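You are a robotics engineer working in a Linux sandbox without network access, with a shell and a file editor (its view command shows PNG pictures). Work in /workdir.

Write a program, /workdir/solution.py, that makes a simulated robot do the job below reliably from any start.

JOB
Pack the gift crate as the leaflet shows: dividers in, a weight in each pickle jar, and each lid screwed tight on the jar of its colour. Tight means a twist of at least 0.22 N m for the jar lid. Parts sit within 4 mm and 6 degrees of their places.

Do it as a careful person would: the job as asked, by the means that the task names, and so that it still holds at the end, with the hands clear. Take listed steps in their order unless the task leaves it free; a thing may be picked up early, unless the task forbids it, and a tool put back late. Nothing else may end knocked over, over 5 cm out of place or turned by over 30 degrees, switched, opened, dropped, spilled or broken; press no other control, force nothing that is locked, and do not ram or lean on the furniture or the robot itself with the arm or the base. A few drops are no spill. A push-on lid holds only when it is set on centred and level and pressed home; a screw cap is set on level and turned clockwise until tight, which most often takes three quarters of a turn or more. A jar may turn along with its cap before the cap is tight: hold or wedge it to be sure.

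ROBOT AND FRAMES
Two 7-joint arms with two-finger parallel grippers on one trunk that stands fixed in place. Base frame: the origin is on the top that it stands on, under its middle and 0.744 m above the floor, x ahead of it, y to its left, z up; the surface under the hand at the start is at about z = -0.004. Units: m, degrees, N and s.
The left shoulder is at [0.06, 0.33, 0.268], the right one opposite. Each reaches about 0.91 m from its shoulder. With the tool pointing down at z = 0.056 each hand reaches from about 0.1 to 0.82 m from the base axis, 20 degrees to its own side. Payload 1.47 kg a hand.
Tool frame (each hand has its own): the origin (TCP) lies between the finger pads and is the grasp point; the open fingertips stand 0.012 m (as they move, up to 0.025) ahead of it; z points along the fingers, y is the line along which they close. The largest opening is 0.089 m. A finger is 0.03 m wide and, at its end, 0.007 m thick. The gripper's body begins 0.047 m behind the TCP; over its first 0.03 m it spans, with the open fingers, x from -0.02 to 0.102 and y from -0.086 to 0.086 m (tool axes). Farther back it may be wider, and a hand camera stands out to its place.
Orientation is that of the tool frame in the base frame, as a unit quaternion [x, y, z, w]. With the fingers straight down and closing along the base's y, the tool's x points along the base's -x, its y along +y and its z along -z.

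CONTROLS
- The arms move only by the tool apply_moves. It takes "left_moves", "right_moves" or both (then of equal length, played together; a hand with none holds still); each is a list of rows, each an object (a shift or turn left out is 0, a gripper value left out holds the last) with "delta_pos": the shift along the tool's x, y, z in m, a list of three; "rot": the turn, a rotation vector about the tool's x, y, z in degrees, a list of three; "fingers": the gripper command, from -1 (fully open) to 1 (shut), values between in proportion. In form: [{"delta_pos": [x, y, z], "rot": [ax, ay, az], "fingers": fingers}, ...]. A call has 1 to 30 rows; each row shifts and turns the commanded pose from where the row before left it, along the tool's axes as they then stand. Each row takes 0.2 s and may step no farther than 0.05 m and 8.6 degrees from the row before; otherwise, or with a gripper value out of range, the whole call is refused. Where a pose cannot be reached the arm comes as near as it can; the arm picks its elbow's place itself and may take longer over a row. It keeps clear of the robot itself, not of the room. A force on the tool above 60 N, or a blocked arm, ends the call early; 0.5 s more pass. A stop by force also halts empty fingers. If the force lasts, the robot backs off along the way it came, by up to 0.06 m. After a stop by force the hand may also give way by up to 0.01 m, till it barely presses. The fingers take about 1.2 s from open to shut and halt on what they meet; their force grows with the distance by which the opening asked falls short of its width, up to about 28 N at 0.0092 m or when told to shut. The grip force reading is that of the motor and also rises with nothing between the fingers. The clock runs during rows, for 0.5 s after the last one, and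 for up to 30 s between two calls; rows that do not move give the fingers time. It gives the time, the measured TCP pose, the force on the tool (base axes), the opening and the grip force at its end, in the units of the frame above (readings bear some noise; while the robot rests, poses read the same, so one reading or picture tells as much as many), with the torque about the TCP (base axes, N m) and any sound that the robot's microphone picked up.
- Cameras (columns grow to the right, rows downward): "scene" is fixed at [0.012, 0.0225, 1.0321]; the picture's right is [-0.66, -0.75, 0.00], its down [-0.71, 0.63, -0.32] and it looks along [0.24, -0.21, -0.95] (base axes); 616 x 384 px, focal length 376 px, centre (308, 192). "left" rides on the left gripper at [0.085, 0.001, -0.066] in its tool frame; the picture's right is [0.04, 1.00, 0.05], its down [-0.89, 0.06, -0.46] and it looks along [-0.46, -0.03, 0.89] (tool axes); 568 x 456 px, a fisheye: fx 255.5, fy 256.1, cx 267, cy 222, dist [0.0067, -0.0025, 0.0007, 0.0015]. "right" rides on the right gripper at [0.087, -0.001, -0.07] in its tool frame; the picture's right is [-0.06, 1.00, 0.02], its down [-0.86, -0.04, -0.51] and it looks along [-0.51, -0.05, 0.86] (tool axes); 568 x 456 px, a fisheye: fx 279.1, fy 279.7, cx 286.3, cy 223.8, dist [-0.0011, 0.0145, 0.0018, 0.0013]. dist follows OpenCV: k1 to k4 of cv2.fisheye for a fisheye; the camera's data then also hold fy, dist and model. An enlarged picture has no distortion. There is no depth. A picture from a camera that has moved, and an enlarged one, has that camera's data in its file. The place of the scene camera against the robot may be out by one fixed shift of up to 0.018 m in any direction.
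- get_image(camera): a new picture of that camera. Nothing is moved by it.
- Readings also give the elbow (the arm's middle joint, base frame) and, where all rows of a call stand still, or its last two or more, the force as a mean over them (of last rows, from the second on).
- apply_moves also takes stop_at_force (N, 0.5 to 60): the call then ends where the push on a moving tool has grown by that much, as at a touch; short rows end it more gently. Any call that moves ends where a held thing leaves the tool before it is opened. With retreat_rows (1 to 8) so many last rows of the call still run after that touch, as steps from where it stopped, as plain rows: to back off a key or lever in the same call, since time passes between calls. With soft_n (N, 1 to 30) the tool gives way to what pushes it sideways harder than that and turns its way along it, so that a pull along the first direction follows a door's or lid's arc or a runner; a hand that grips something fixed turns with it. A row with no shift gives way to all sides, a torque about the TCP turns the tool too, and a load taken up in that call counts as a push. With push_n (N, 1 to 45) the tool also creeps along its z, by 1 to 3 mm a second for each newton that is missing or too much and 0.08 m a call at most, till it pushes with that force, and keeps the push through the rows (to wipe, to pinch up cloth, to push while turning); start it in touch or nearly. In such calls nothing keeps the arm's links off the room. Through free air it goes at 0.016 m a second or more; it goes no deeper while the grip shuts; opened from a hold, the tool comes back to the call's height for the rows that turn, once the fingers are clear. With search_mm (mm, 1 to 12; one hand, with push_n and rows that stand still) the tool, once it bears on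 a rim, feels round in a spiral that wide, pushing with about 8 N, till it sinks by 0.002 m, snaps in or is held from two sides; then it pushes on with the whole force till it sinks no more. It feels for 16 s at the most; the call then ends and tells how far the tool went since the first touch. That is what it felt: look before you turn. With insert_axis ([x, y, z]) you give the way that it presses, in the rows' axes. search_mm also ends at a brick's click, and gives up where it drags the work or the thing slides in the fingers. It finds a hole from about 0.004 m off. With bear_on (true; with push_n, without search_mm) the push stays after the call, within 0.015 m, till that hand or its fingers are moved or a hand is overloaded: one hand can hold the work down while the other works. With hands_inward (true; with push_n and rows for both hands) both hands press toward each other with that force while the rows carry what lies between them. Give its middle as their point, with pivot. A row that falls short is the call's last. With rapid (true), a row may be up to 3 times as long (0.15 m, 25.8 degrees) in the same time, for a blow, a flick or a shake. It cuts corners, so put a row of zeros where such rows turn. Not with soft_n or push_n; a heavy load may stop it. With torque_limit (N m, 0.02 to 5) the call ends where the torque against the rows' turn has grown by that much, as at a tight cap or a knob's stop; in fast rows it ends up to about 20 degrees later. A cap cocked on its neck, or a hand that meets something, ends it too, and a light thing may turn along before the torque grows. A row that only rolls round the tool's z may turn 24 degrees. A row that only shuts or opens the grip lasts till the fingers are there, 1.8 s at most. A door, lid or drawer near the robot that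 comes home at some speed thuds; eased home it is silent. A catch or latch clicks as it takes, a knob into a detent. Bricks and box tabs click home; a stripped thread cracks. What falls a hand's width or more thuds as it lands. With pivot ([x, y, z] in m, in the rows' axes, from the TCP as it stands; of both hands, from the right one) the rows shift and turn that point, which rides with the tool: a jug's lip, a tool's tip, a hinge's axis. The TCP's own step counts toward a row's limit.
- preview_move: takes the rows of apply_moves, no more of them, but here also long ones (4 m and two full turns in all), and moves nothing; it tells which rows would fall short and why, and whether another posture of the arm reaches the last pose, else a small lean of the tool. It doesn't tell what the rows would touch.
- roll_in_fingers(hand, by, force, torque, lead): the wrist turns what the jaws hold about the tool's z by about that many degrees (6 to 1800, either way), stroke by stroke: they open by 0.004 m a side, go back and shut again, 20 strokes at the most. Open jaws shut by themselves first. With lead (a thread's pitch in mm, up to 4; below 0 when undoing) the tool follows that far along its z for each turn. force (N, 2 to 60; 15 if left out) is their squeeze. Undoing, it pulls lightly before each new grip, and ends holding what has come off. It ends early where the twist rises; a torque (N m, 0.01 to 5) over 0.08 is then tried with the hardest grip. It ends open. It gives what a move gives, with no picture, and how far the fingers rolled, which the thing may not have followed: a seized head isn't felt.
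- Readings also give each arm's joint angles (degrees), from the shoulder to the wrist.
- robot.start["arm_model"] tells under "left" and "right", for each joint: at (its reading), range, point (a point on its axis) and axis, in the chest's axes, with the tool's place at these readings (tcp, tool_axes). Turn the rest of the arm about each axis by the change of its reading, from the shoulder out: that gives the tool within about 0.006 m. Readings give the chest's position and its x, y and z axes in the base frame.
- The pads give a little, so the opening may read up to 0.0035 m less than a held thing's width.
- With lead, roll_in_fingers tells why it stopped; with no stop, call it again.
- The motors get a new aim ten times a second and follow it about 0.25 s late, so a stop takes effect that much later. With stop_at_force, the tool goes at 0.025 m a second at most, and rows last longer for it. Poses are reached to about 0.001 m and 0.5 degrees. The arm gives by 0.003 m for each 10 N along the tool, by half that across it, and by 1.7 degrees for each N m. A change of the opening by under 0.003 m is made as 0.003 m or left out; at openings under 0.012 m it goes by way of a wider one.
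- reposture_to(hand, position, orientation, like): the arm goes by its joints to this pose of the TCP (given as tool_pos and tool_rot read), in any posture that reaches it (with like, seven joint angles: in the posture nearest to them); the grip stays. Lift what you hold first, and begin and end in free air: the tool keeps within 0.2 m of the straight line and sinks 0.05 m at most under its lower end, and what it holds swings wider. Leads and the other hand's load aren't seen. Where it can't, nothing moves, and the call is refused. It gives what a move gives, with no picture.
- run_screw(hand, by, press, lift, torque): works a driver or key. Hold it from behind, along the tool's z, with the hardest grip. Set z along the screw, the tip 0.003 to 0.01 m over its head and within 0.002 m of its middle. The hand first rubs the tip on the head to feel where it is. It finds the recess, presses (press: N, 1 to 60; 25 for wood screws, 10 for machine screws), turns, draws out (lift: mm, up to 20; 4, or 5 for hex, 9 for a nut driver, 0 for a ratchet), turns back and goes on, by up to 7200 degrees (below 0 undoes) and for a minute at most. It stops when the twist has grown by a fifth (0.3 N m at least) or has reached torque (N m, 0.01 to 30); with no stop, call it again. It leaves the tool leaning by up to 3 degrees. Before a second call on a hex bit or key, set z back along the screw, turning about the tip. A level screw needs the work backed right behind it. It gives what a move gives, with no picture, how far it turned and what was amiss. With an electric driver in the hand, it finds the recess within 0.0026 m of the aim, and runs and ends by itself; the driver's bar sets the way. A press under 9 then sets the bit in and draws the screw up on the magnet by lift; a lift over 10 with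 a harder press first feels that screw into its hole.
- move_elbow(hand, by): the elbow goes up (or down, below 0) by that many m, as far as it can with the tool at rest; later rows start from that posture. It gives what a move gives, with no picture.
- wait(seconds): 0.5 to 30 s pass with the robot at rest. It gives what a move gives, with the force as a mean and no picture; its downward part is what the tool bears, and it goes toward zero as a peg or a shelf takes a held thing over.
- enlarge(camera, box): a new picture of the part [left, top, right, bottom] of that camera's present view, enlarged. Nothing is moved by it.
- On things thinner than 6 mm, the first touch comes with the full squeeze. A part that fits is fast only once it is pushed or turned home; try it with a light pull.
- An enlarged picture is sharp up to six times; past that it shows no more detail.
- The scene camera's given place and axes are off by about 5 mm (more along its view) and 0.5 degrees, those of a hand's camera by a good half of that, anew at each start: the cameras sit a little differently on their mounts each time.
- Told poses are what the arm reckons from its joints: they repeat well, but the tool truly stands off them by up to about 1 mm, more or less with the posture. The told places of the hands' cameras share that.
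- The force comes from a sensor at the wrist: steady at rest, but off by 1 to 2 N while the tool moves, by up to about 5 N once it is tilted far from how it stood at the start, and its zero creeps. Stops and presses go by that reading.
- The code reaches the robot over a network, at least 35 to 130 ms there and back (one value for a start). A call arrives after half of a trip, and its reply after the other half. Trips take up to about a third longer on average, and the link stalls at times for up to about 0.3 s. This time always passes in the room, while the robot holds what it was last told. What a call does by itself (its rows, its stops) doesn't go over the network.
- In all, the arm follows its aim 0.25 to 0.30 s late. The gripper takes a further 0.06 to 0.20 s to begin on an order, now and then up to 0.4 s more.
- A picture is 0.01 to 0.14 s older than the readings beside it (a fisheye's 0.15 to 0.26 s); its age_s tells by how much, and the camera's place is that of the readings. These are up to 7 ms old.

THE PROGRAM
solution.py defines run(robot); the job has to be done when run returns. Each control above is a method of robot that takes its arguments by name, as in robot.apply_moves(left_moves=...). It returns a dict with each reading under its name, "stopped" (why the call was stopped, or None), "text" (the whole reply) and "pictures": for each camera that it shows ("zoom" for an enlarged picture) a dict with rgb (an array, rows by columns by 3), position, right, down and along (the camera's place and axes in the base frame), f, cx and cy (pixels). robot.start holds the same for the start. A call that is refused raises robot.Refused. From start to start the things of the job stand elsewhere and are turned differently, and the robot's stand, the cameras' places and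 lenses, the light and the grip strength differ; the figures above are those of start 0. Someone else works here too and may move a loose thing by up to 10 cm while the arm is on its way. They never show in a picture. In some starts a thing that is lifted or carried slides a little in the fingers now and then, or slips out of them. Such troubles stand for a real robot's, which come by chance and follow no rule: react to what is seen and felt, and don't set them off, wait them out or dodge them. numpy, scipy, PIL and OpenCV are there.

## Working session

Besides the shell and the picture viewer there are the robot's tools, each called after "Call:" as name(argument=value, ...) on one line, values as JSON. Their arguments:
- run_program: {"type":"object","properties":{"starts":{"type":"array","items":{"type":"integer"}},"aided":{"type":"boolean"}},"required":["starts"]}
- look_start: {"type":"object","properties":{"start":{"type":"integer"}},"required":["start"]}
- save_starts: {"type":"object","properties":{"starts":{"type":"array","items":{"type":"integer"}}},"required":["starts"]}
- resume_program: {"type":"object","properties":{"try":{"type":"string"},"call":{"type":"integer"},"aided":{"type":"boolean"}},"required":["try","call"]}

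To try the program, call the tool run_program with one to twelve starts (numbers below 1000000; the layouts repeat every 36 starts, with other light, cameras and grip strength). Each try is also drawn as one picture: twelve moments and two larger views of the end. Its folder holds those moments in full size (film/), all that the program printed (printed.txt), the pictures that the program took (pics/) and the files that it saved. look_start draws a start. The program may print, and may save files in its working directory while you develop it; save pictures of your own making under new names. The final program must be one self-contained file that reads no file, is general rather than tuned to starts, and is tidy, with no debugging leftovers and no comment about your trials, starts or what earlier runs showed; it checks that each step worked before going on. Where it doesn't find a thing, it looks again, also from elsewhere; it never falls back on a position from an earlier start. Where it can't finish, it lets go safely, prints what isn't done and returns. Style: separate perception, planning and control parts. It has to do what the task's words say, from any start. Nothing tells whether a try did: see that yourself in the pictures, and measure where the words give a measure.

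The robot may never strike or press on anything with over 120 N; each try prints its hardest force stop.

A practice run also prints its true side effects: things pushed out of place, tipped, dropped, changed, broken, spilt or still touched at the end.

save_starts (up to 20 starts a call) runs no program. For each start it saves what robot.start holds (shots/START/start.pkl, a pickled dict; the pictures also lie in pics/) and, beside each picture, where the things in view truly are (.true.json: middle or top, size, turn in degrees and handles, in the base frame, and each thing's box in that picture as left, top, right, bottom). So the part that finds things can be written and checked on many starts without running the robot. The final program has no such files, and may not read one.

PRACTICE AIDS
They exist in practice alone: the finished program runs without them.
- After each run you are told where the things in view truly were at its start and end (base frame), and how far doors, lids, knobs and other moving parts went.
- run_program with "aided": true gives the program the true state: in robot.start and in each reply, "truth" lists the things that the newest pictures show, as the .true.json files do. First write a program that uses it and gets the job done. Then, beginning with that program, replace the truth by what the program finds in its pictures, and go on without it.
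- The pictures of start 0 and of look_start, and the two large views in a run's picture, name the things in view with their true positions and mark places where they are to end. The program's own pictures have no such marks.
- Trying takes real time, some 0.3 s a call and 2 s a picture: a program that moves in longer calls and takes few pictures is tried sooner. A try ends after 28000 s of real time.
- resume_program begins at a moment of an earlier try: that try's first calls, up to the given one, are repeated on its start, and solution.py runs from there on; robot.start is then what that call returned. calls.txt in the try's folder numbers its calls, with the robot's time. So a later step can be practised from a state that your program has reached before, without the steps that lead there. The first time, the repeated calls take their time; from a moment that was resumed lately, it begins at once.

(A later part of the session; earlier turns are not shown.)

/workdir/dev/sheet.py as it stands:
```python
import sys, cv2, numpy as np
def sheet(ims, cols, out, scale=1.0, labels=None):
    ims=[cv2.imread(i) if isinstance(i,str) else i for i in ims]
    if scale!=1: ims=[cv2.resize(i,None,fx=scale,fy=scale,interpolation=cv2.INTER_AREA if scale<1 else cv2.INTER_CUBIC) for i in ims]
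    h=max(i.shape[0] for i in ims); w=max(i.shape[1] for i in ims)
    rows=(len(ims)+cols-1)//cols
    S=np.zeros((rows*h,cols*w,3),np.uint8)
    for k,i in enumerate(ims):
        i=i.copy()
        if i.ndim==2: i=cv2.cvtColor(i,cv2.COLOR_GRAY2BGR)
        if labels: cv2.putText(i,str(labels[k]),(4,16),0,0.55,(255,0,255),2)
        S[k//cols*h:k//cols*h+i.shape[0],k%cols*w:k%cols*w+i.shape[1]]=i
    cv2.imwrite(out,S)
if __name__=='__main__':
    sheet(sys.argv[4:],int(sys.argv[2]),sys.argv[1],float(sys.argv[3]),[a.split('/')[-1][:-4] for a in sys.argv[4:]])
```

View /workdir/view/a.png

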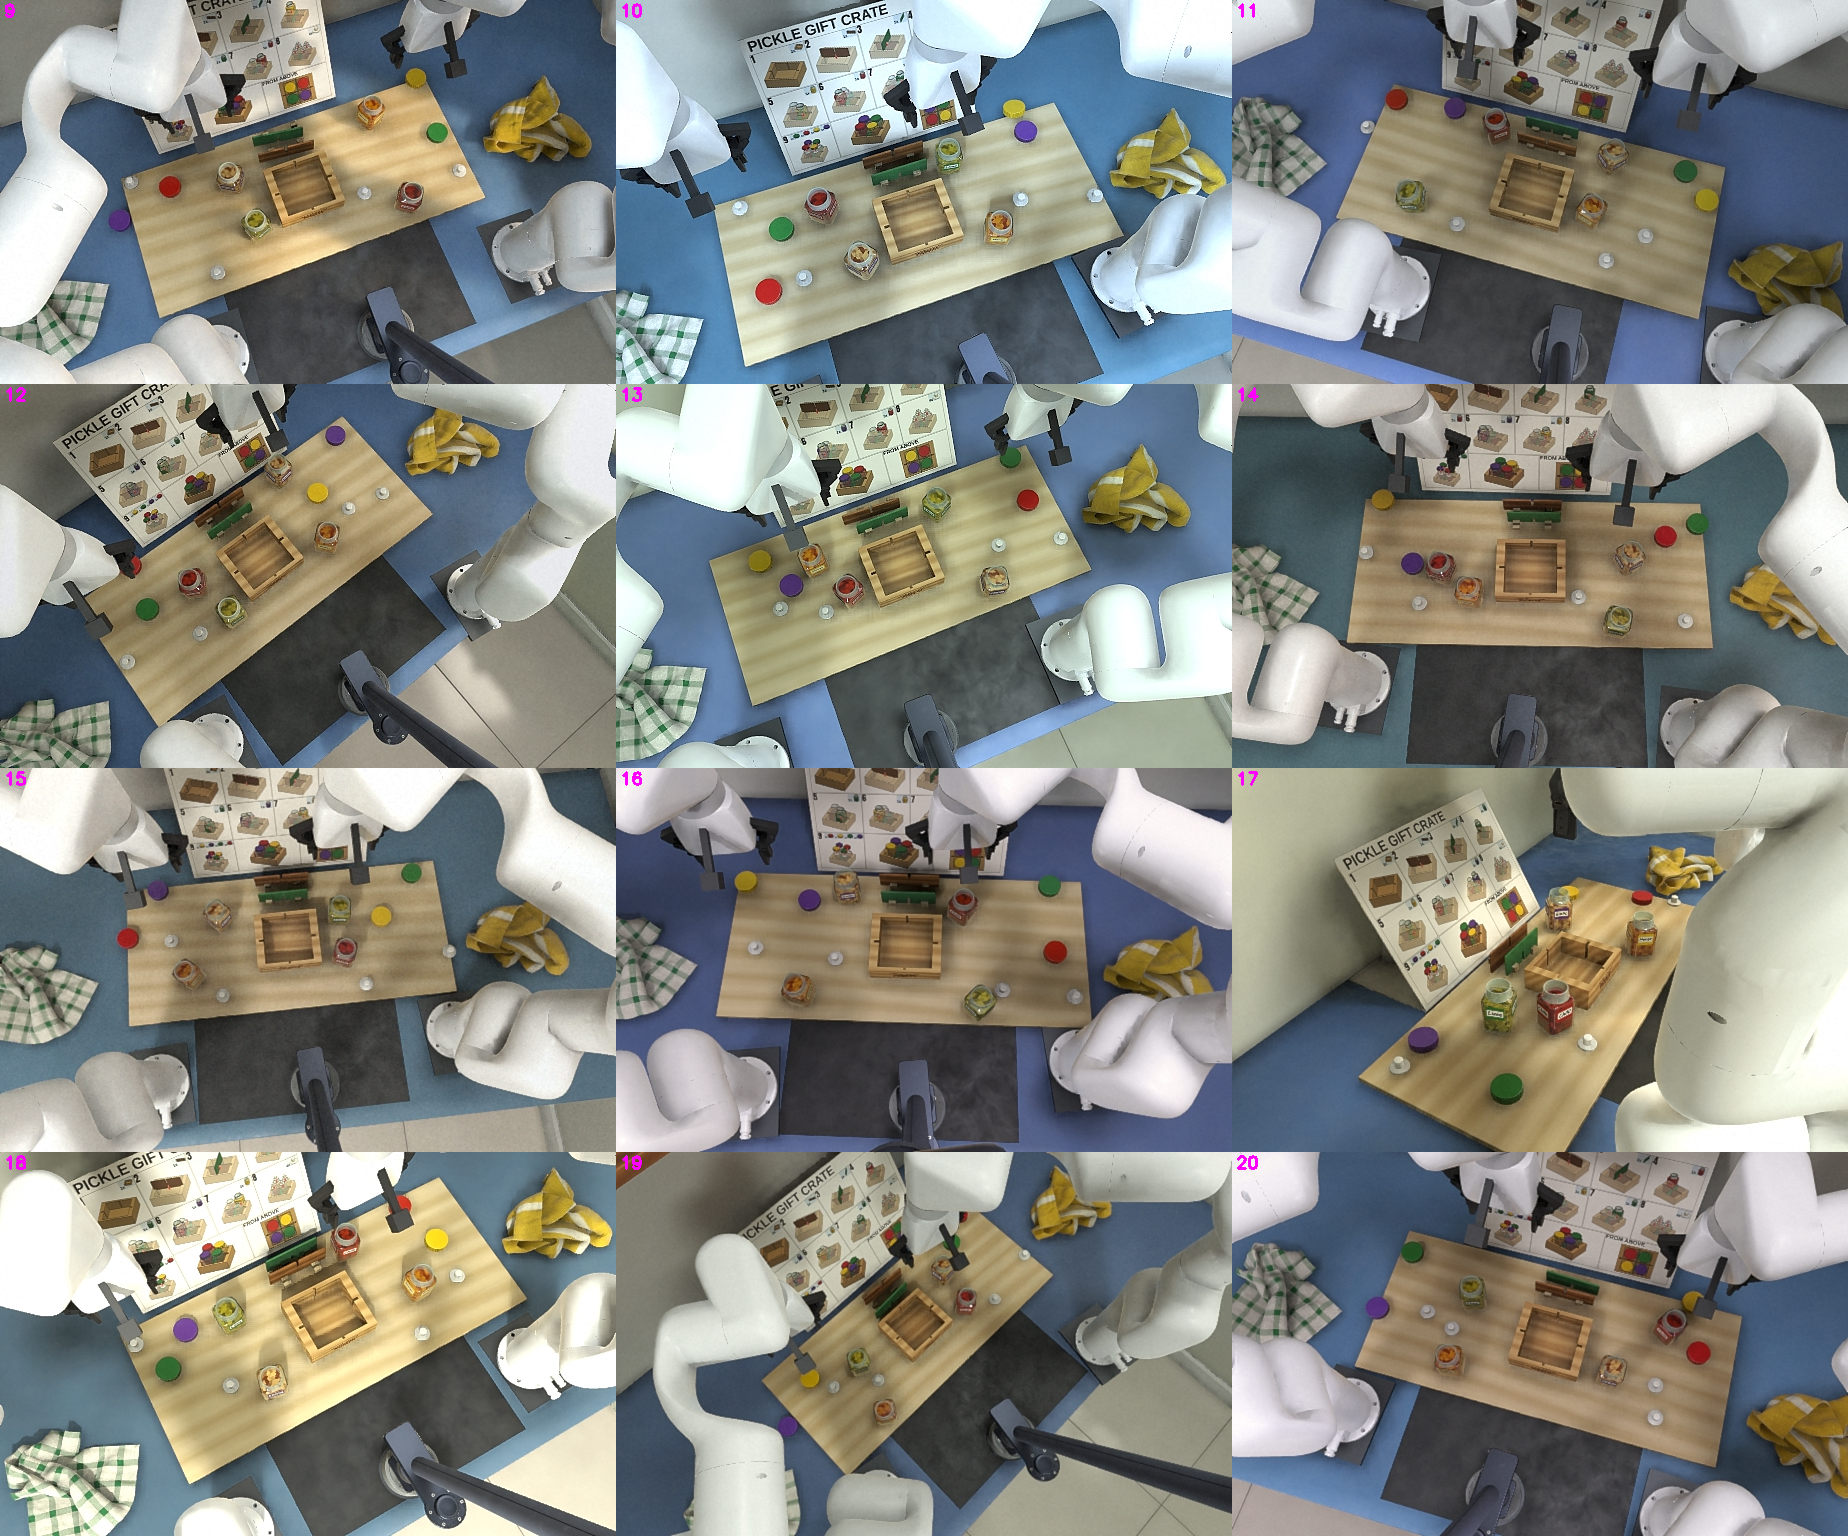

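View /workdir/view/b.png

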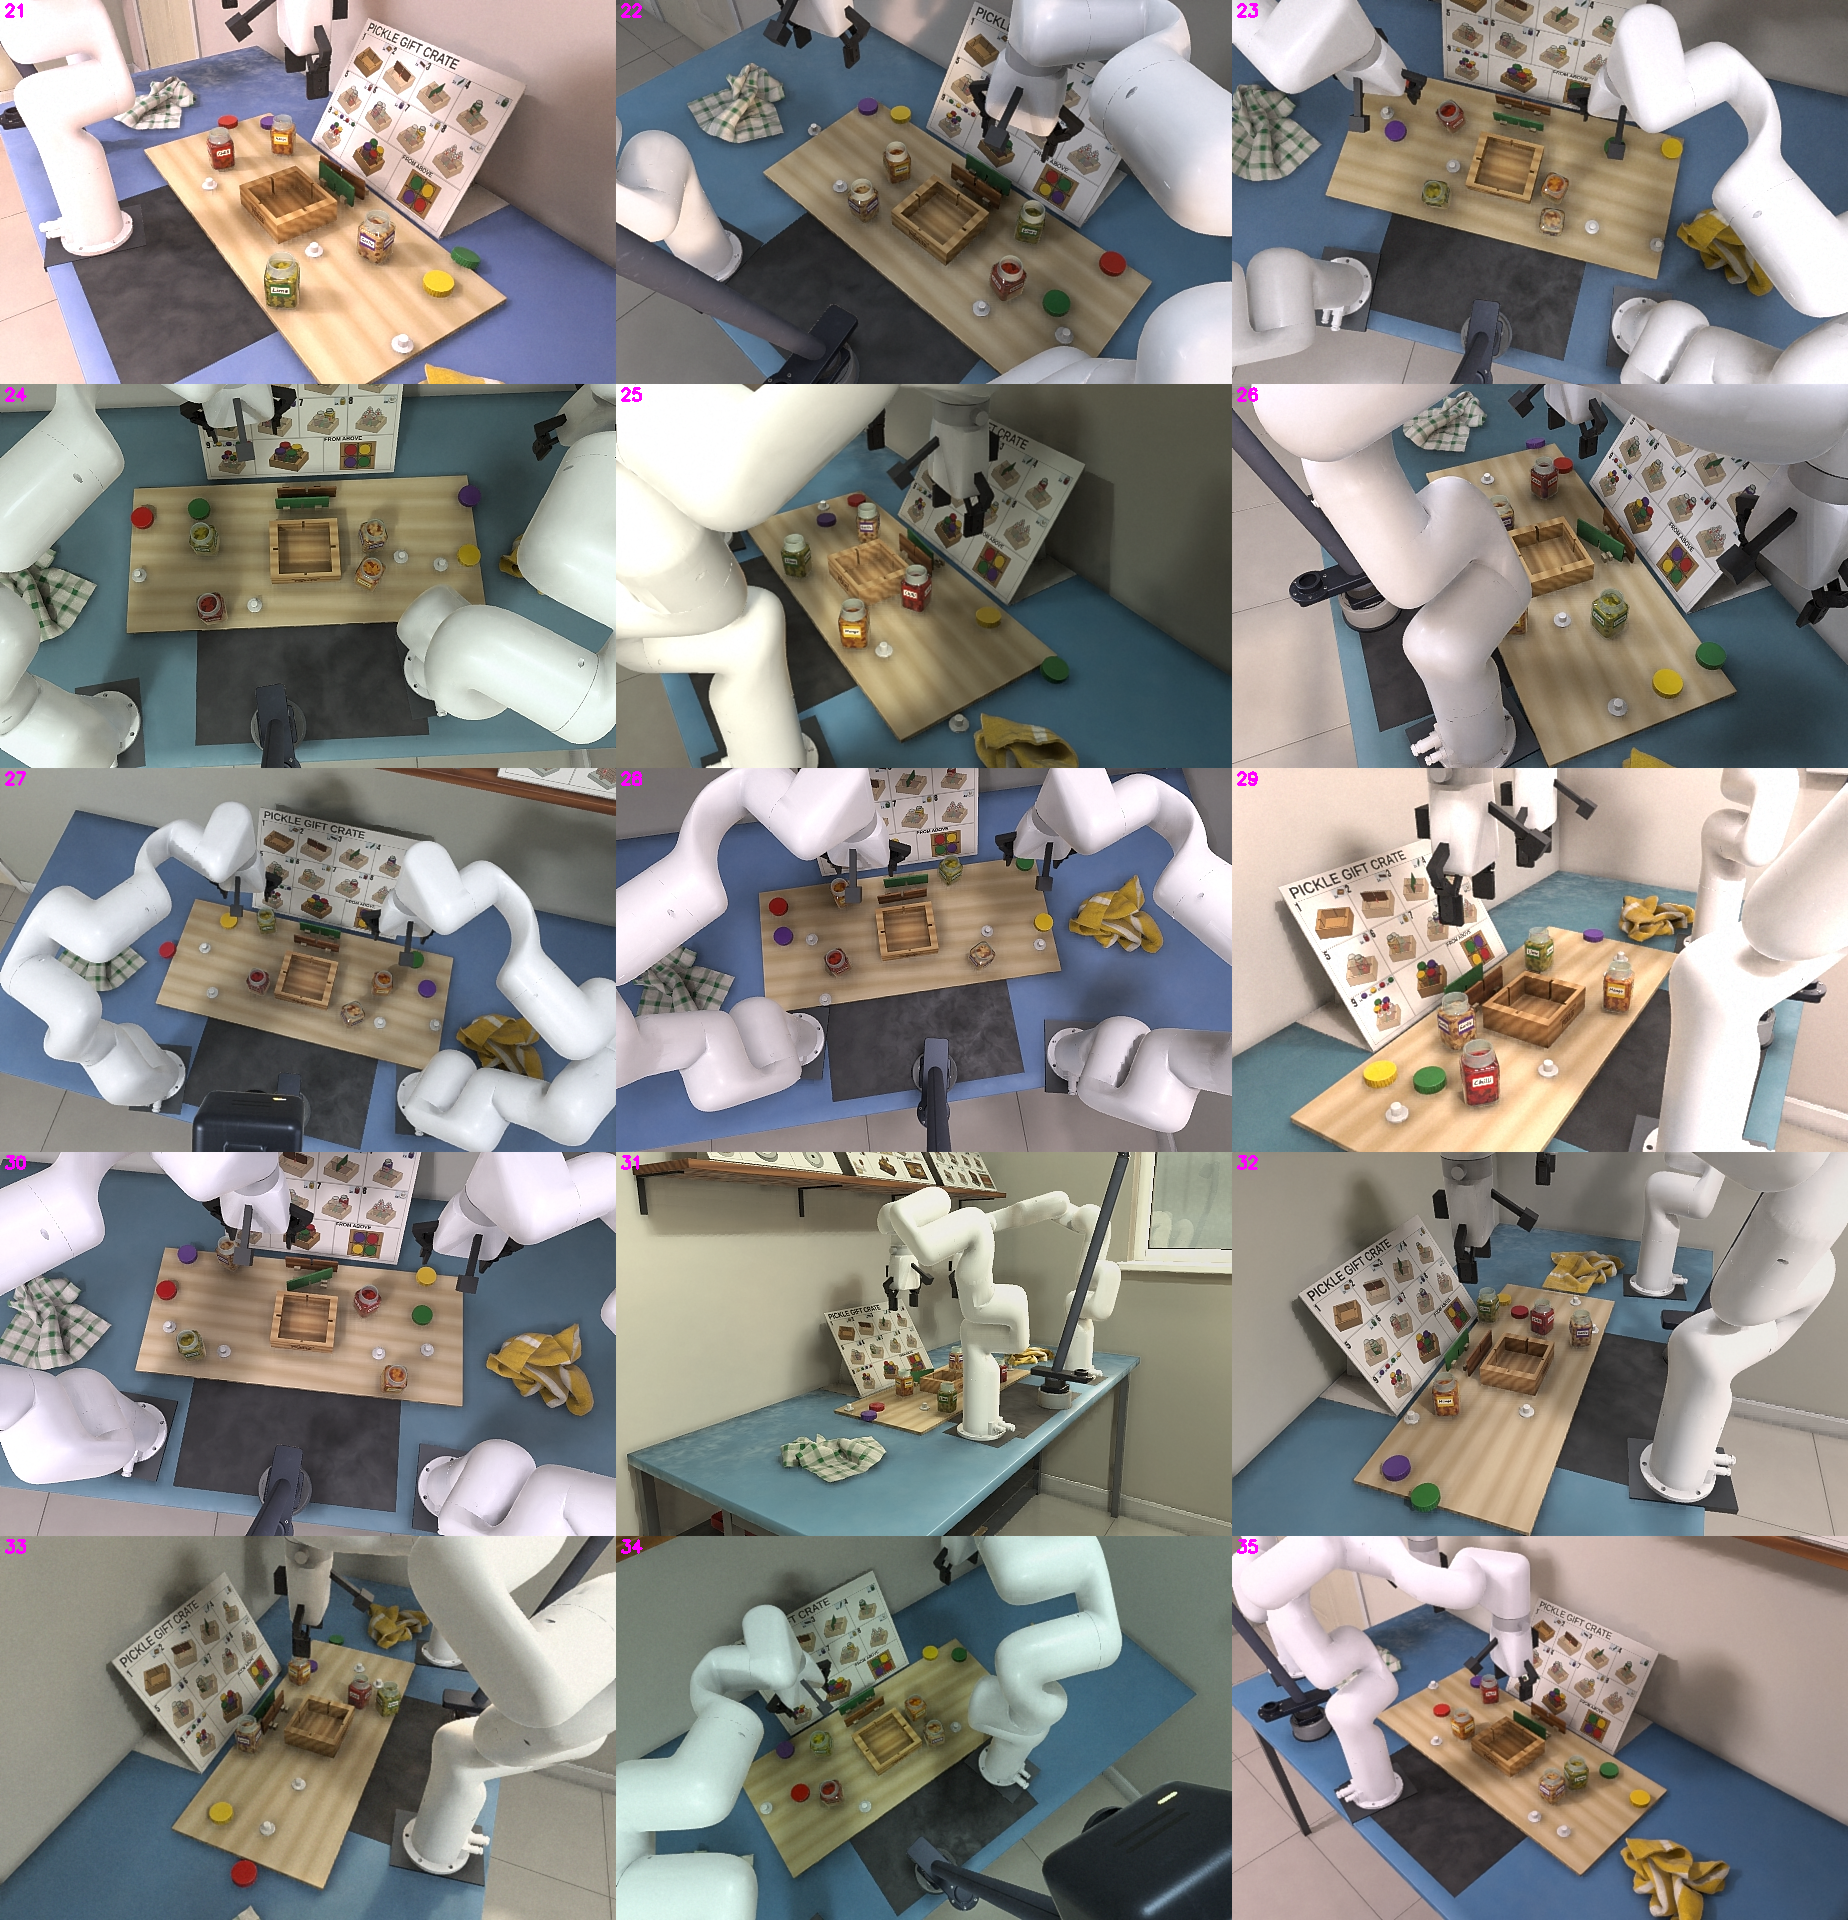

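```bash
cd /workdir; cat > dev/truth.py <<'E'
import json,pickle
def things(i):
    T={}
    for c in ['scene','left','right']:
        for t in json.load(open(f'/workdir/shots/{i}/pics/000_{c}.true.json'))['things']:
            T[(t['name'],tuple(t['centre']))]=t
    return list(T.values())
def start(i): return pickle.load(open(f'/workdir/shots/{i}/start.pkl','rb'))
E
python3 - <<'E'
import sys; sys.path.insert(0,'dev')
from truth import *
import numpy as np
rel={}
for i in range(36):
    T=things(i); s=start(i)
    c=[t for t in T if t['name']=='gift crate'][0]
    a=np.radians(c['yaw']+90); R=np.array([[np.cos(a),np.sin(a)],[-np.sin(a),np.cos(a)]])
    o=f"{i} L{np.round(s['left_tool_pos'],2)} R{np.round(s['right_tool_pos'],2)} rot{s['left_tool_rot']==s['right_tool_rot']==[0,1,0,0]} sh{s['arm_model']['left']['point'][0]} ch{s['chest position'][2]}"
    ds=[]
    for t in T:
        p=np.array(t['centre'][:2]); q=R@(p-c['centre'][:2])
        rel.setdefault(t['name'].split()[-1],[]).append([*q,(t['yaw']-c['yaw']+180)%360-180,*p])
        if t['tilt']>0 or abs(t['foot_top_z'][0]-c['foot_top_z'][0])>0.0015 and 'leaf' not in t['name']: o+=f" | {t['name'][-7:]} tilt{t['tilt']} dz{t['foot_top_z'][0]-c['foot_top_z'][0]:.3f}"
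        if 'leaf' not in t['name']: ds.append(min(np.hypot(p[0]-.06,p[1]-.33),np.hypot(p[0]-.06,p[1]+.33)))
    print(o,'reach %.2f %.2f'%(min(ds),max(ds)))
for k,v in rel.items(): print(k,np.round(np.min(v,0),3),np.round(np.max(v,0),3))
E
```

```text
0 L[ 0.46 -0.01  0.32] R[ 0.48 -0.41  0.3 ] rotTrue sh[0.06, 0.33, 0.0] ch0.268 reach 0.14 0.48
1 L[0.37 0.14 0.32] R[ 0.44 -0.13  0.27] rotFalse sh[0.06, 0.33, 0.0] ch0.2679 |  weight tilt0 dz-0.012 |  weight tilt42 dz-0.017 reach 0.14 0.53
2 L[0.37 0.13 0.36] R[ 0.41 -0.22  0.26] rotTrue sh[0.06, 0.33, 0.0] ch0.268 | e board tilt0 dz-0.012 reach 0.17 0.54
3 L[0.46 0.03 0.27] R[ 0.38 -0.35  0.29] rotFalse sh[0.06, 0.33, 0.0] ch0.2679 reach 0.20 0.47
4 L[0.39 0.07 0.3 ] R[ 0.43 -0.25  0.33] rotFalse sh[0.06, 0.33, 0.0] ch0.2679 |  weight tilt0 dz-0.012 | e board tilt0 dz-0.012 reach 0.18 0.46
5 L[0.39 0.24 0.34] R[ 0.43 -0.18  0.31] rotFalse sh[0.06, 0.33, 0.0] ch0.2679 | e board tilt0 dz-0.011 reach 0.23 0.53
6 L[0.4  0.23 0.3 ] R[ 0.44 -0.16  0.29] rotFalse sh[0.06, 0.33, 0.0] ch0.2681 | jar lid tilt24 dz-0.015 | jar lid tilt19 dz-0.013 reach 0.17 0.52
7 L[0.39 0.24 0.29] R[ 0.42 -0.19  0.3 ] rotFalse sh[0.06, 0.33, 0.0] ch0.2681 | jar lid tilt0 dz-0.012 | e board tilt0 dz-0.012 reach 0.22 0.56
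8 L[0.38 0.1  0.31] R[ 0.36 -0.16  0.35] rotTrue sh[0.06, 0.33, 0.0] ch0.2678 | jar lid tilt23 dz-0.015 | e board tilt0 dz-0.011 reach 0.16 0.48
9 L[0.41 0.21 0.32] R[ 0.42 -0.19  0.29] rotTrue sh[0.06, 0.33, 0.0] ch0.2681 | jar lid tilt0 dz-0.011 reach 0.17 0.48
10 L[0.41 0.27 0.33] R[ 0.38 -0.08  0.32] rotFalse sh[0.06, 0.33, 0.0] ch0.2681 | jar lid tilt20 dz-0.014 | e board tilt0 dz-0.011 reach 0.18 0.52
11 L[0.42 0.2  0.32] R[ 0.38 -0.1   0.35] rotFalse sh[0.06, 0.33, 0.0] ch0.268 |  weight tilt0 dz-0.011 reach 0.17 0.45
12 L[0.34 0.31 0.35] R[ 0.46 -0.03  0.36] rotFalse sh[0.06, 0.33, 0.0] ch0.268 reach 0.23 0.52Traceback (most recent call last):
  File "<stdin>", line 13, in <module>
KeyError: 'yaw'
```

Call:
look_start(start=21)

```text
t: 0.0
left_tool_pos: [0.3897, -0.0364, 0.321]
left_tool_rot: [0.0, 1.0, 0.0, 0.0]
left_wrist_force: [0.0, 0.0, 0.0]
left_wrist_torque: [0.0, 0.0, 0.0]
left_opening: 0.0887
left_finger_force: 0.0
left_joint angles: [41.9, 2.6, 6.2, 98.6, -0.3, 78.8, -131.7]
left_elbow: [0.1049, 0.282, 0.558]
right_tool_pos: [0.4166, -0.4864, 0.3201]
right_tool_rot: [-0.002, 1.0, 0.001, 0.0]
right_wrist_force: [0.0, 0.0, 0.0]
right_wrist_torque: [0.0, 0.0, 0.0]
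right_opening: 0.0887
right_finger_force: 0.1
right_joint angles: [-70.3, -23.2, 38.2, 119.1, 14.4, 79.9, 142.9]
right_elbow: [0.0639, -0.246, 0.5539]
chest position: [-0.0, 0.0001, 0.2679]
chest axes: [[1.0, 0.0, 0.0], [0.0, 1.0, 0.0], [0.0, 0.0, 1.0]]
pictures: runs/003_start21/pics/000_scene.png, runs/003_start21/pics/000_right.png, runs/003_start21/pics/000_left.png
```

```bash
cd /workdir; python3 - <<'E'
import sys; sys.path.insert(0,'dev')
from truth import *
import numpy as np
rel={}
for i in range(36):
    T=things(i); s=start(i)
    c=[t for t in T if t['name']=='gift crate'][0]
    a=np.radians(c['yaw']+90); R=np.array([[np.cos(a),np.sin(a)],[-np.sin(a),np.cos(a)]])
    o=f"{i} "
    ds=[]
    for t in T:
        if 'yaw' not in t: print(t); continue
        p=np.array(t['centre'][:2]); q=R@(p-c['centre'][:2])
        rel.setdefault(t['name'].split()[-1],[]).append([*q,(t['yaw']-c['yaw']+180)%360-180,*p,*t['size']])
        if 'board' in t['name']: continue
        if t['tilt']>0 or abs(t['foot_top_z'][0]-c['foot_top_z'][0])>0.0015 and 'leaf' not in t['name']: o+=f" | {t['name'][-7:]} tilt{t['tilt']} dz{t['foot_top_z'][0]-c['foot_top_z'][0]:.3f}"
        if 'leaf' not in t['name']: ds.append(min(np.hypot(p[0]-.06,p[1]-.33),np.hypot(p[0]-.06,p[1]+.33)))
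    if i>12: print(o,'reach %.2f %.2f'%(min(ds),max(ds)))
np.set_printoptions(suppress=True,linewidth=200)
for k,v in rel.items(): print(k,np.round(np.min(v,0),3),np.round(np.max(v,0),3))
print([t for t in things(1) if 'weight' in t['name']])
E
```

```text
{'name': 'striped towel', 'centre': [0.322, -0.599, 0.013], 'corners': [[0.307, -0.483, -0.003], [0.222, -0.682, -0.007], [0.43, -0.677, 0.014], [0.334, -0.485, 0.001]], 'top_z': 0.058, 'own_corners': [[0.315, -0.543, -0.007], [0.222, -0.682, -0.007], [0.431, -0.674, -0.006], [0.284, -0.535, 0.04]], 'lies_open': 0.24, 'box': [33, 32, 197, 205]}
13  reach 0.21 0.51
14  reach 0.20 0.51
15  reach 0.18 0.52
16  reach 0.13 0.52
{'name': 'striped towel', 'centre': [0.302, -0.664, 0.018], 'corners': [[0.295, -0.547, 0.002], [0.198, -0.741, -0.001], [0.405, -0.749, 0.02], [0.322, -0.551, 0.007]], 'top_z': 0.063, 'own_corners': [[0.299, -0.607, -0.002], [0.198, -0.741, -0.001], [0.407, -0.746, -0.001], [0.269, -0.598, 0.046]], 'lies_open': 0.24, 'box': [36, -17, 232, 172]}
17  reach 0.22 0.48
18  reach 0.22 0.53
19  | jar lid tilt0 dz-0.011 reach 0.19 0.51
20  reach 0.20 0.51
21  | jar lid tilt21 dz-0.014 reach 0.23 0.66
22  |  weight tilt0 dz-0.012 reach 0.20 0.52
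23  reach 0.18 0.57
24  reach 0.22 0.48
25  |  weight tilt0 dz-0.011 | jar lid tilt15 dz-0.014 reach 0.22 0.50
26  | jar lid tilt19 dz-0.014 reach 0.22 0.50
27  | jar lid tilt15 dz-0.013 reach 0.19 0.52
28  reach 0.11 0.54
29  reach 0.23 0.52
30  reach 0.21 0.54
31  | jar lid tilt25 dz-0.016 reach 0.16 0.48
32  reach 0.25 0.52
33  | jar lid tilt0 dz-0.011 | jar lid tilt0 dz-0.011 reach 0.27 0.51
34  reach 0.17 0.54
35  reach 0.21 0.66
divider [   0.09    -0.017 -180.       0.405   -0.374    0.11     0.004    0.045] [  0.171   0.023 179.      0.557   0.104   0.133   0.004   0.048]
jar [  -0.128   -0.233 -179.       0.186   -0.608    0.047    0.047    0.08 ] [  0.148   0.239 179.      0.523   0.343   0.052   0.052   0.086]
weight [  -0.137   -0.387 -179.       0.159   -0.751    0.03     0.03     0.019] [  0.186   0.396 176.      0.578   0.496   0.032   0.032   0.02 ]
lid [  -0.041   -0.397 -180.       0.275   -0.738    0.045    0.045    0.014] [  0.19    0.396 174.      0.652   0.478   0.049   0.049   0.015]
leaflet [ 0.286 -0.026 -1.     0.59  -0.201  0.42   0.193  0.265] [0.292 0.12  1.    0.655 0.142 0.42  0.193 0.265]
crate [ 0.     0.     0.     0.295 -0.405  0.136  0.119  0.043] [0.    0.    0.    0.407 0.11  0.149 0.131 0.046]
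board [ 0.009 -0.001  0.     0.32  -0.403  0.71   0.31   0.024] [0.01  0.001 0.    0.416 0.106 0.779 0.34  0.026]
[{'name': 'pickle weight', 'centre': [0.273, 0.142, 0.019], 'size': [0.03, 0.03, 0.02], 'yaw': -72.0, 'tilt': 0, 'foot_top_z': [0.009, 0.028], 'box': [446, 11, 476, 42]}, {'name': 'pickle weight', 'centre': [0.281, -0.203, 0.019], 'size': [0.03, 0.03, 0.02], 'yaw': -174.0, 'tilt': 0, 'foot_top_z': [0.009, 0.028], 'box': [184, -5, 216, 23]}, {'name': 'pickle weight', 'centre': [0.578, 0.217, 0.007], 'size': [0.03, 0.03, 0.02], 'yaw': -85.0, 'tilt': 0, 'foot_top_z': [-0.003, 0.017], 'box': [451, 196, 464, 211]}, {'name': 'pickle weight', 'centre': [0.193, -0.387, 0.013], 'size': [0.03, 0.03, 0.02], 'yaw': -29.0, 'tilt': 42, 'foot_top_z': [-0.008, 0.034], 'box': [51, -26, 89, 12]}]
```

View /workdir/runs/003_start21/pics/000_scene.png

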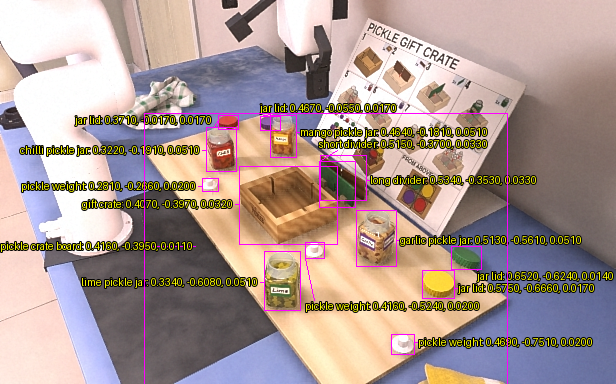

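```bash
cd /workdir; cat > dev/base.py <<'E'
import numpy as np, cv2, pickle, json
from scipy.spatial.transform import Rotation as Rot
DOWN=np.diag([-1.,1,-1])
def Rz(d): return Rot.from_euler('z',d,degrees=True).as_matrix()
def Ry(d): return Rot.from_euler('y',d,degrees=True).as_matrix()
def Rx(d): return Rot.from_euler('x',d,degrees=True).as_matrix()
class Bot:
    def __init__(s,robot): s.r=robot; s.last=robot.start; s.n=0
    def pose(s,h): return np.array(s.last[h+'_tool_pos']),Rot.from_quat(s.last[h+'_tool_rot']).as_matrix()
    def call(s,name,**k):
        r=getattr(s.r,name)(**k)
        if 'left_tool_pos' in r: s.last=r
        return r
    def rows(s,h,p,R,step=0.04,turn=8,fingers=None):
        p0,R0=s.pose(h); p=np.array(p,float)
        if R is None: R=R0
        rv=Rot.from_matrix(R0.T@R).as_rotvec()
        n=max(1,int(np.ceil(np.linalg.norm(p-p0)/step)),int(np.ceil(np.degrees(np.linalg.norm(rv))/turn)))
        out=[]
        for i in range(n):
            Ri=R0@Rot.from_rotvec(rv*i/n).as_matrix()
            row=dict(delta_pos=(Ri.T@(p-p0)/n).tolist(),rot=np.degrees(rv/n).tolist())
            if fingers is not None: row['fingers']=fingers
            out.append(row)
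        return out
    def go(s,h,p,R=None,step=0.04,turn=8,fingers=None,**k):
        rows=s.rows(h,p,R,step,turn,fingers)
        for i in range(0,len(rows),30):
            r=s.call('apply_moves',**{h+'_moves':rows[i:i+30]},**k)
            if r['stopped']: print('STOP',r['stopped']); break
        q,Q=s.pose(h)
        print('go',h,'t',r['t'],np.round(p,4),'err',np.round((q-p)*1000,1),'' if R is None else np.round(np.degrees(Rot.from_matrix(Q@R.T).as_rotvec()),2),'F',r[h+'_wrist_force'],r[h+'_joint angles'])
        return r
    def grip(s,h,w,n=1):
        f=float(np.clip(1-2*w/0.089,-1,1))
        r=s.call('apply_moves',**{h+'_moves':[dict(fingers=f)]*n})
        print('grip',h,w,r[h+'_opening'],r[h+'_finger_force'],'F',r[h+'_wrist_force'],r['t'])
        return r
    def save(s,name,pic):
        d=dict(pic); d['state']={k:v for k,v in s.last.items() if k not in('pictures','text')}
        pickle.dump(d,open(f'{name}.pkl','wb'))
        cv2.imwrite(f'{name}.png',np.asarray(pic['rgb'])[...,::-1])
    def shot(s,h,name):
        r=s.r.get_image(camera=h); s.save(name,r['pictures'][h]); return r['pictures'][h]
    def zoom(s,h,name,box):
        r=s.r.enlarge(camera=h,box=[int(b) for b in box]); s.save(name,r['pictures']['zoom']); return r['pictures']['zoom']
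def project(pic,P):
    d=np.asarray(P)-pic['position']; x=d@pic['right']; y=d@pic['down']; z=d@pic['along']
    if pic.get('model')=='fisheye':
        r=np.hypot(x,y); t=np.arctan2(r,z); k=pic['dist']; td=t*(1+k[0]*t**2+k[1]*t**4+k[2]*t**6+k[3]*t**8)
        return np.stack([pic['f']*td*x/r+pic['cx'],pic['fy']*td*y/r+pic['cy']],-1)
    return np.stack([pic['f']*x/z+pic['cx'],pic['f']*y/z+pic['cy']],-1)
E
cat > dev/e1.py <<'E'
def run(robot):
    import time
    b=Bot(robot)
    T=robot.start['truth']; print(T if not isinstance(T,list) else T[:2])
    if isinstance(T,dict): T=T['things']
    g=lambda n:[t for t in T if n in t['name']]
    c=np.array(g('gift crate')[0]['centre'])
    h='left'
    r=b.go(h,[0.42,c[1]-0.02,0.28],DOWN); print(r['text']); print(r.keys(), r['pictures'].keys())
    t=time.time(); p=b.shot(h,'a1'); print('shot',time.time()-t)
    u=project(p,g('leaflet')[0]['centre'])
    z=b.zoom(h,'a2',[u[0]-150,u[1]-120,u[0]+150,u[1]+120]); print({k:(v if k!='rgb' else v.shape) for k,v in z.items()},u)
    b.go(h,[0.45,c[1]-0.02,0.36],Ry(-45)@DOWN)
    p=b.shot(h,'a3')
    u=project(p,g('leaflet')[0]['centre'])
    z=b.zoom(h,'a4',[u[0]-170,max(0,u[1]-120),u[0]+170,u[1]+120]); print({k:(v if k!='rgb' else v.shape) for k,v in z.items()},u)
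    for i,(dx,dy) in enumerate([(-80,-55),(80,-55),(-80,55),(80,55)]):
        z=b.zoom(h,f'a5{i}',[u[0]+dx-90,max(0,u[1]+dy-65),u[0]+dx+90,u[1]+dy+65])
    def close(name,P,H,half,off=0.06):
        b.go(h,[P[0]+off,P[1],H],DOWN)
        p=b.shot(h,name+'w'); u=project(p,P)
        z=b.zoom(h,name,[u[0]-half,max(0,u[1]-half),u[0]+half,u[1]+half]); print({k:(v if k!='rgb' else v.shape) for k,v in z.items()},u)
    close('crate',c,0.16,115)
    close('div',np.array(g('divider')[0]['centre'])*.5+np.array(g('divider')[1]['centre'])*.5,0.16,100,-0.04)
    close('jar',g('mango')[0]['centre'],0.16,70,0.0)
    close('jar2',g('lime')[0]['centre'],0.16,70,0.085)
    close('weight',g('weight')[0]['centre'],0.14,40,0.0)
    close('lid',[t for t in g('lid') if t['centre'][1]>0][0]['centre'],0.14,50,0.0)
E
cat dev/base.py dev/e1.py > solution.py
```

```text
(no output)
```

Call:
run_program(starts=[0], aided=true)

```text
start 0: the program ran to its end; ended at 16 s after 28 calls; force stops 0; side effects: none; picture: runs/004_start0/film.png
truly, at the start (base frame, m): long divider middle [0.494, -0.155, 0.029], turned 84.0 degrees; short divider middle [0.451, -0.151, 0.029], turned 84.0 degrees; mango pickle jar middle [0.41, 0.003, 0.047], turned 15.0 degrees; pickle weight middle [0.268, 0.096, 0.016], turned 97.0 degrees; lime pickle jar middle [0.274, 0.002, 0.047], turned 99.0 degrees; pickle weight middle [0.263, -0.3, 0.016], turned 93.0 degrees; garlic pickle jar middle [0.347, -0.31, 0.047], turned -118.0 degrees; pickle weight middle [0.371, 0.151, 0.016], turned 99.0 degrees; chilli pickle jar middle [0.195, -0.318, 0.047], turned 178.0 degrees; pickle weight middle [0.22, -0.455, 0.016], turned -29.0 degrees; jar lid middle [0.275, -0.482, 0.014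], turned 68.0 degrees; jar lid middle [0.438, -0.455, 0.014], turned -105.0 degrees; jar lid middle [0.455, 0.21, 0.014], turned 66.0 degrees; jar lid middle [0.358, 0.236, 0.014], turned 155.0 degrees; pickle crate leaflet middle [0.622, -0.168, 0.129], turned -96.0 degrees; gift crate middle [0.337, -0.139, 0.029], turned -96.0 degrees
truly, at the end (base frame, m): long divider middle [0.494, -0.155, 0.029], turned 84.0 degrees; short divider middle [0.451, -0.151, 0.029], turned 84.0 degrees; mango pickle jar middle [0.41, 0.003, 0.047], turned 15.0 degrees; pickle weight middle [0.268, 0.096, 0.016], turned 97.0 degrees; lime pickle jar middle [0.274, 0.002, 0.047], turned 99.0 degrees; pickle weight middle [0.263, -0.3, 0.016], turned 93.0 degrees; garlic pickle jar middle [0.347, -0.31, 0.047], turned -118.0 degrees; pickle weight middle [0.371, 0.151, 0.016], turned 99.0 degrees; chilli pickle jar middle [0.195, -0.318, 0.047], turned 178.0 degrees; pickle weight middle [0.22, -0.455, 0.016], turned -29.0 degrees; jar lid middle [0.275, -0.482, 0.014], turned 68.0 degrees; jar lid middle [0.438, -0.455, 0.014], turned -105.0 degrees; jar lid middle [0.455, 0.21, 0.014], turned 66.0 degrees; jar lid middle [0.358, 0.236, 0.014], turned 155.0 degrees; checked napkin middle [0.361, 0.46, 0.01], its own corners [[0.41, 0.509, -0.003], [0.436, 0.406, 0.023], [0.337, 0.306, -0.003], [0.265, 0.564, -0.003]], 39% lying open; pickle crate leaflet middle [0.622, -0.168, 0.129], turned -96.0 degrees
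 err [-0.1 -0.9  0.4] [-0.11 -0.23 -0.34] F [-0.2, -0.3, 0.4] [41.6, 24.7, 15.2, 96.5, -7.4, 59.6, -121.1]
{'position': array([ 0.311 , -0.1374,  0.2263]), 'right': array([-0.0335,  0.9978, -0.0576]), 'down': array([0.886 , 0.0563, 0.4602]), 'along': array([ 0.4624, -0.0357, -0.8859]), 'f': 445.5, 'cx': 251.0, 'cy': 517.2, 'age_s': 0.164, 'rgb': (568, 568, 3)} [278.13569956 132.76103473]
go left t 7.4 [ 0.4325 -0.153   0.16  ] err [ 0.4  0.6 -0.7] [0.11 0.34 0.23] F [0.1, -0.1, 0.5] [41.0, 31.5, 14.5, 86.1, -8.1, 63.8, -122.7]
{'position': array([ 0.3476, -0.1517,  0.226 ]), 'right': array([-0.0412,  0.9978, -0.0532]), 'down': array([0.8881, 0.061 , 0.4556]), 'along': array([ 0.4578, -0.0284, -0.8886]), 'f': 632.0, 'cx': 271.2, 'cy': 212.5, 'age_s': 0.19, 'rgb': (568, 568, 3)} [271.12683803 245.81244885]
go left t 9.3 [0.41  0.003 0.16 ] err [ 0.2  0.4 -0.5] [-0.11  0.11  0.23] F [0.1, -0.1, 0.0] [28.9, 6.4, 14.4, 121.3, -1.9, 52.5, -135.4]
{'position': array([0.3244, 0.0043, 0.2263]), 'right': array([-0.0397,  0.9977, -0.0556]), 'down': array([0.8871, 0.0608, 0.4576]), 'along': array([ 0.4599, -0.0311, -0.8875]), 'f': 977.7, 'cx': 253.8, 'cy': 322.0, 'age_s': 0.18, 'rgb': (568, 568, 3)} [274.05418846 213.99897414]
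go left t 10.7 [0.359 0.002 0.16 ] err [-0.2  0.6 -0.9] [ 0.34 -0.34 -0.34] F [-0.1, 0.1, 0.0] [31.0, 0.0, 16.9, 129.0, -0.6, 51.1, -132.1]
{'position': array([0.2728, 0.0031, 0.2254]), 'right': array([-0.0314,  0.9982, -0.05  ]), 'down': array([0.8842, 0.0511, 0.4642]), 'along': array([ 0.4659, -0.0296, -0.8843]), 'f': 740.4, 'cx': 240.2, 'cy': 723.4, 'age_s': 0.173, 'rgb': (568, 568, 3)} [278.59081517  99.93314659]
go left t 12.6 [0.268 0.096 0.14 ] err [-0.1 -0.7  0.1] [-0.11 -0.11 -0.23] F [0.0, 0.0, 0.1] [33.8, -24.6, 15.0, 155.4, 8.3, 48.5, -138.3]
{'position': array([0.1822, 0.0966, 0.2069]), 'right': array([-0.0331,  0.9978, -0.0569]), 'down': array([0.8862, 0.0556, 0.4599]), 'along': array([ 0.462 , -0.0352, -0.8862]), 'f': 1768.4, 'cx': 218.8, 'cy': 391.5, 'age_s': 0.172, 'rgb': (568, 568, 3)} [276.01545778 207.76804209]
go left t 15.5 [0.455 0.21  0.14 ] err [-1.6  0.  -0.5] [-0.11  0.23  0.11] F [0.1, 0.0, 0.1] [20.2, -3.8, -3.3, 136.9, -0.1, 47.1, -162.9]
{'position': array([0.3678, 0.2111, 0.2063]), 'right': array([-0.039 ,  0.9976, -0.0566]), 'down': array([0.8878, 0.0606, 0.4561]), 'along': array([ 0.4585, -0.0324, -0.8881]), 'f': 1402.4, 'cx': 243.2, 'cy': 359.3, 'age_s': 0.171, 'rgb': (568, 568, 3)} [274.73000072 209.39482516]
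```

```bash
cd /workdir; ls runs/004_start0 runs/004_start0/pics; head -c 3800 runs/004_start0/printed.txt; head -20 runs/004_start0/calls.txt | cut -c1-200; cd runs/004_start0; python3 ../../dev/sheet.py ../../view/a.png 2 1.6 a50.png a51.png a52.png a53.png; python3 -c "
import cv2
cv2.imwrite('../../view/a.png',cv2.imread('../../view/a.png')[::-1,::-1])";  python3 ../../dev/sheet.py ../../view/b.png 3 1.0 crate.png div.png jar.png jar2.png weight.png lid.png
```

```text
runs/004_start0:
a1.pkl
a1.png
a2.pkl
a2.png
a3.pkl
a3.png
a4.pkl
a4.png
a50.pkl
a50.png
a51.pkl
a51.png
a52.pkl
a52.png
a53.pkl
a53.png
calls.txt
crate.pkl
crate.png
cratew.pkl
cratew.png
div.pkl
div.png
divw.pkl
divw.png
film
film.png
jar.pkl
jar.png
jar2.pkl
jar2.png
jar2w.pkl
jar2w.png
jarw.pkl
jarw.png
lid.pkl
lid.png
lidw.pkl
lidw.png
pics
printed.txt
solution.py
weight.pkl
weight.png
weightw.pkl
weightw.png

runs/004_start0/pics:
000_left.json
000_left.png
000_right.json
000_right.png
000_scene.json
000_scene.png
002_left.json
002_left.png
003_zoom.json
003_zoom.png
005_left.json
005_left.png
006_zoom.json
006_zoom.png
007_zoom.json
007_zoom.png
008_zoom.json
008_zoom.png
009_zoom.json
009_zoom.png
010_zoom.json
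010_zoom.png
013_left.json
013_left.png
014_zoom.json
014_zoom.png
016_left.json
016_left.png
017_zoom.json
017_zoom.png
019_left.json
019_left.png
020_zoom.json
020_zoom.png
022_left.json
022_left.png
023_zoom.json
023_zoom.png
026_left.json
026_left.png
027_zoom.json
027_zoom.png
029_left.json
029_left.png
030_zoom.json
030_zoom.png
[{'name': 'long divider', 'centre': [0.494, -0.155, 0.029], 'size': [0.133, 0.004, 0.045], 'yaw': 84.0, 'tilt': 0, 'foot_top_z': [0.007, 0.052]}, {'name': 'short divider', 'centre': [0.451, -0.151, 0.029], 'size': [0.12, 0.004, 0.045], 'yaw': 84.0, 'tilt': 0, 'foot_top_z': [0.007, 0.052]}]
go left t 1.4 [ 0.42  -0.159  0.28 ] err [ 0.5 -0.5  0.7] [0.11 0.   0.11] F [0.3, 0.0, 0.4] [42.2, 28.3, 16.6, 71.2, -7.9, 81.6, -121.8]
t: 1.4
left_tool_pos: [0.4205, -0.1595, 0.2807]
left_tool_rot: [-0.001, 1.0, 0.001, 0.0]
left_wrist_force: [0.3, 0.0, 0.4]
left_wrist_torque: [0.0, 0.03, 0.0]
left_opening: 0.0888
left_finger_force: 0.0
left_joint angles: [42.2, 28.3, 16.6, 71.2, -7.9, 81.6, -121.8]
left_elbow: [0.1859, 0.196, 0.5017]
right_tool_pos: [0.4747, -0.415, 0.3019]
right_tool_rot: [0.0, 1.0, 0.0, 0.0]
right_wrist_force: [-0.2, -0.1, 0.1]
right_wrist_torque: [0.02, -0.02, 0.0]
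right_opening: 0.0888
right_finger_force: 0.2
right_joint angles: [-61.1, -15.6, 43.8, 116.1, 11.1, 75.5, 158.9]
right_elbow: [0.071, -0.2751, 0.5601]
left joints allow a turn about the tool's z of: [60.0, -310.0]
chest position: [0.0001, 0.0001, 0.268]
chest axes: [[1.0, 0.0, 0.0], [0.0, 1.0, 0.0], [0.0, 0.0, 1.0]]
dict_keys(['stopped', 'text', 't', 'left_tool_pos', 'left_tool_rot', 'left_wrist_force', 'left_wrist_torque', 'left_opening', 'left_finger_force', 'left_joint angles', 'left_elbow', 'right_tool_pos', 'right_tool_rot', 'right_wrist_force', 'right_wrist_torque', 'right_opening', 'right_finger_force', 'right_joint angles', 'right_elbow', "left joints allow a turn about the tool's z of", 'chest position', 'chest axes', 'truth', 'pictures']) dict_keys([])
shot 0.8593306541442871
{'position': array([ 0.334 , -0.1586,  0.3466]), 'right': array([-0.0367,  0.9978, -0.055 ]), 'down': array([0.8863, 0.058 , 0.4595]), 'along': array([ 0.4617, -0.0319, -0.8865]), 'f': 283.5, 'cx': 300.2, 'cy': 64.4, 'age_s': 0.166, 'rgb': (568, 568, 3)} [261.10039151 335.68164889]
go left t 3.5 [ 0.45  -0.159  0.36 ] err [-0.6  0.8  0. ] [-0.15 -0.03  0.06] F [-0.4, 0.1, 0.1] [53.5, 12.0, 11.2, 93.5, -49.2, 61.7, -96.4]
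{'position': array([ 0.3413, -0.1576,  0.3461]), 'right': array([ 0.0113,  0.9975, -0.0696]), 'down': array([0.3008, 0.063 , 0.9516]), 'along': array([ 0.9536, -0.0316, -0.2993]), 'f': 258.4, 'cx': 270.9, 'cy': 444.9, 'age_s': 0.182, 'rgb': (568, 568, 3)} [272.73931948 131.31778674]
go left t 6.3 [ 0.397 -0.139  0.16 ] err [-0.1 -0.9  0.4] [-0.11 -0.23 -0.34] F [-0.2, -0.3, 0.4] [41.6, 24.7, 15.2, 96.5, -7.4, 59.6, -121.1]
{'position': array([ 0.311 , -0.1374,  0.2263]), 'right': array([-0.0335,  0.9978, -0.0576]), 'down': array([0.886 , 0.0563, 0.4602]), 'along': array([ 0.4624, -0.0357, -0.8859]), 'f': 445.5, 'cx': 251.0, 'cy': 517.2, 'age_s': 0.164, 'rgb': (568, 568, 3)} [278.13569956 132.76103473]
go left t 7.4 [ 0.4325 -0.153   0.16  ] err [ 0.4  0.6 -0.7] [0.11 0.34 0.23] F [0.1, -0.1, 0.5] [41.0, 31.5, 14.5, 86.1, -8.1, 63.8, -122.7]
{'position': array([ 0.3476, -0.1517,  0.226 ]), 'right': array([-0.0412,  0.9978, -0.0532]), 'down': array([0.8881, 0.061 , 0.4556]), 'along': array([ 0.4578, -0.0284, -0.8886]), 'f': 632.0, 'cx': 271.2, 'cy': 212.5, 'age_s': 0.19, 'rgb': (568, 568, 3)} [271.12683803 245.81244885]
go left t 9.3 [0.41  0.003 0.16 ] err [ 0.2  0.4 -0.5] [-0.11  0.11  0.23] F [0.1, -0.1, 0.0] [28.9, 6.4, 14.4, 121.3, -1.9, 52.5, -135.4]
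{'position': array([0.3244, 0.0043, 0.2263]), 'right': array([-0.0397,  0.9977, -0.0556]), 'down': array([0.8871, 0.0608, 0.4576]), 'along': array([ 0.4599, -0.0311, -0.8875]), 'f': 977.7, 'cx': 253.8, 'cy': 322.0, 'age_s': 0.18, 'rgb': (568, 568, 3)} [274.05418846 213.99897414]
go left t 10.7 [0.359 0.002 0.16 ] err [-0.2  0.6 -0.9] [ 0.34 -0.34 -0.34] F [-0.1, 0.1, 0.0] [31.0, 0.0, 16.9, 129.0, -0.6, 51.1, -132.1 1.4 s apply_moves
2 1.5 s get_image
3 1.7 s enlarge
4 3.5 s apply_moves
5 3.7 s get_image
6 3.8 s enlarge
7 4.0 s enlarge
8 4.1 s enlarge
9 4.3 s enlarge
10 4.4 s enlarge
11 6.3 s apply_moves
12 6.4 s get_image
13 6.6 s enlarge
14 7.4 s apply_moves
15 7.6 s get_image
16 7.7 s enlarge
17 9.3 s apply_moves
18 9.5 s get_image
19 9.6 s enlarge
20 10.7 s apply_moves
```

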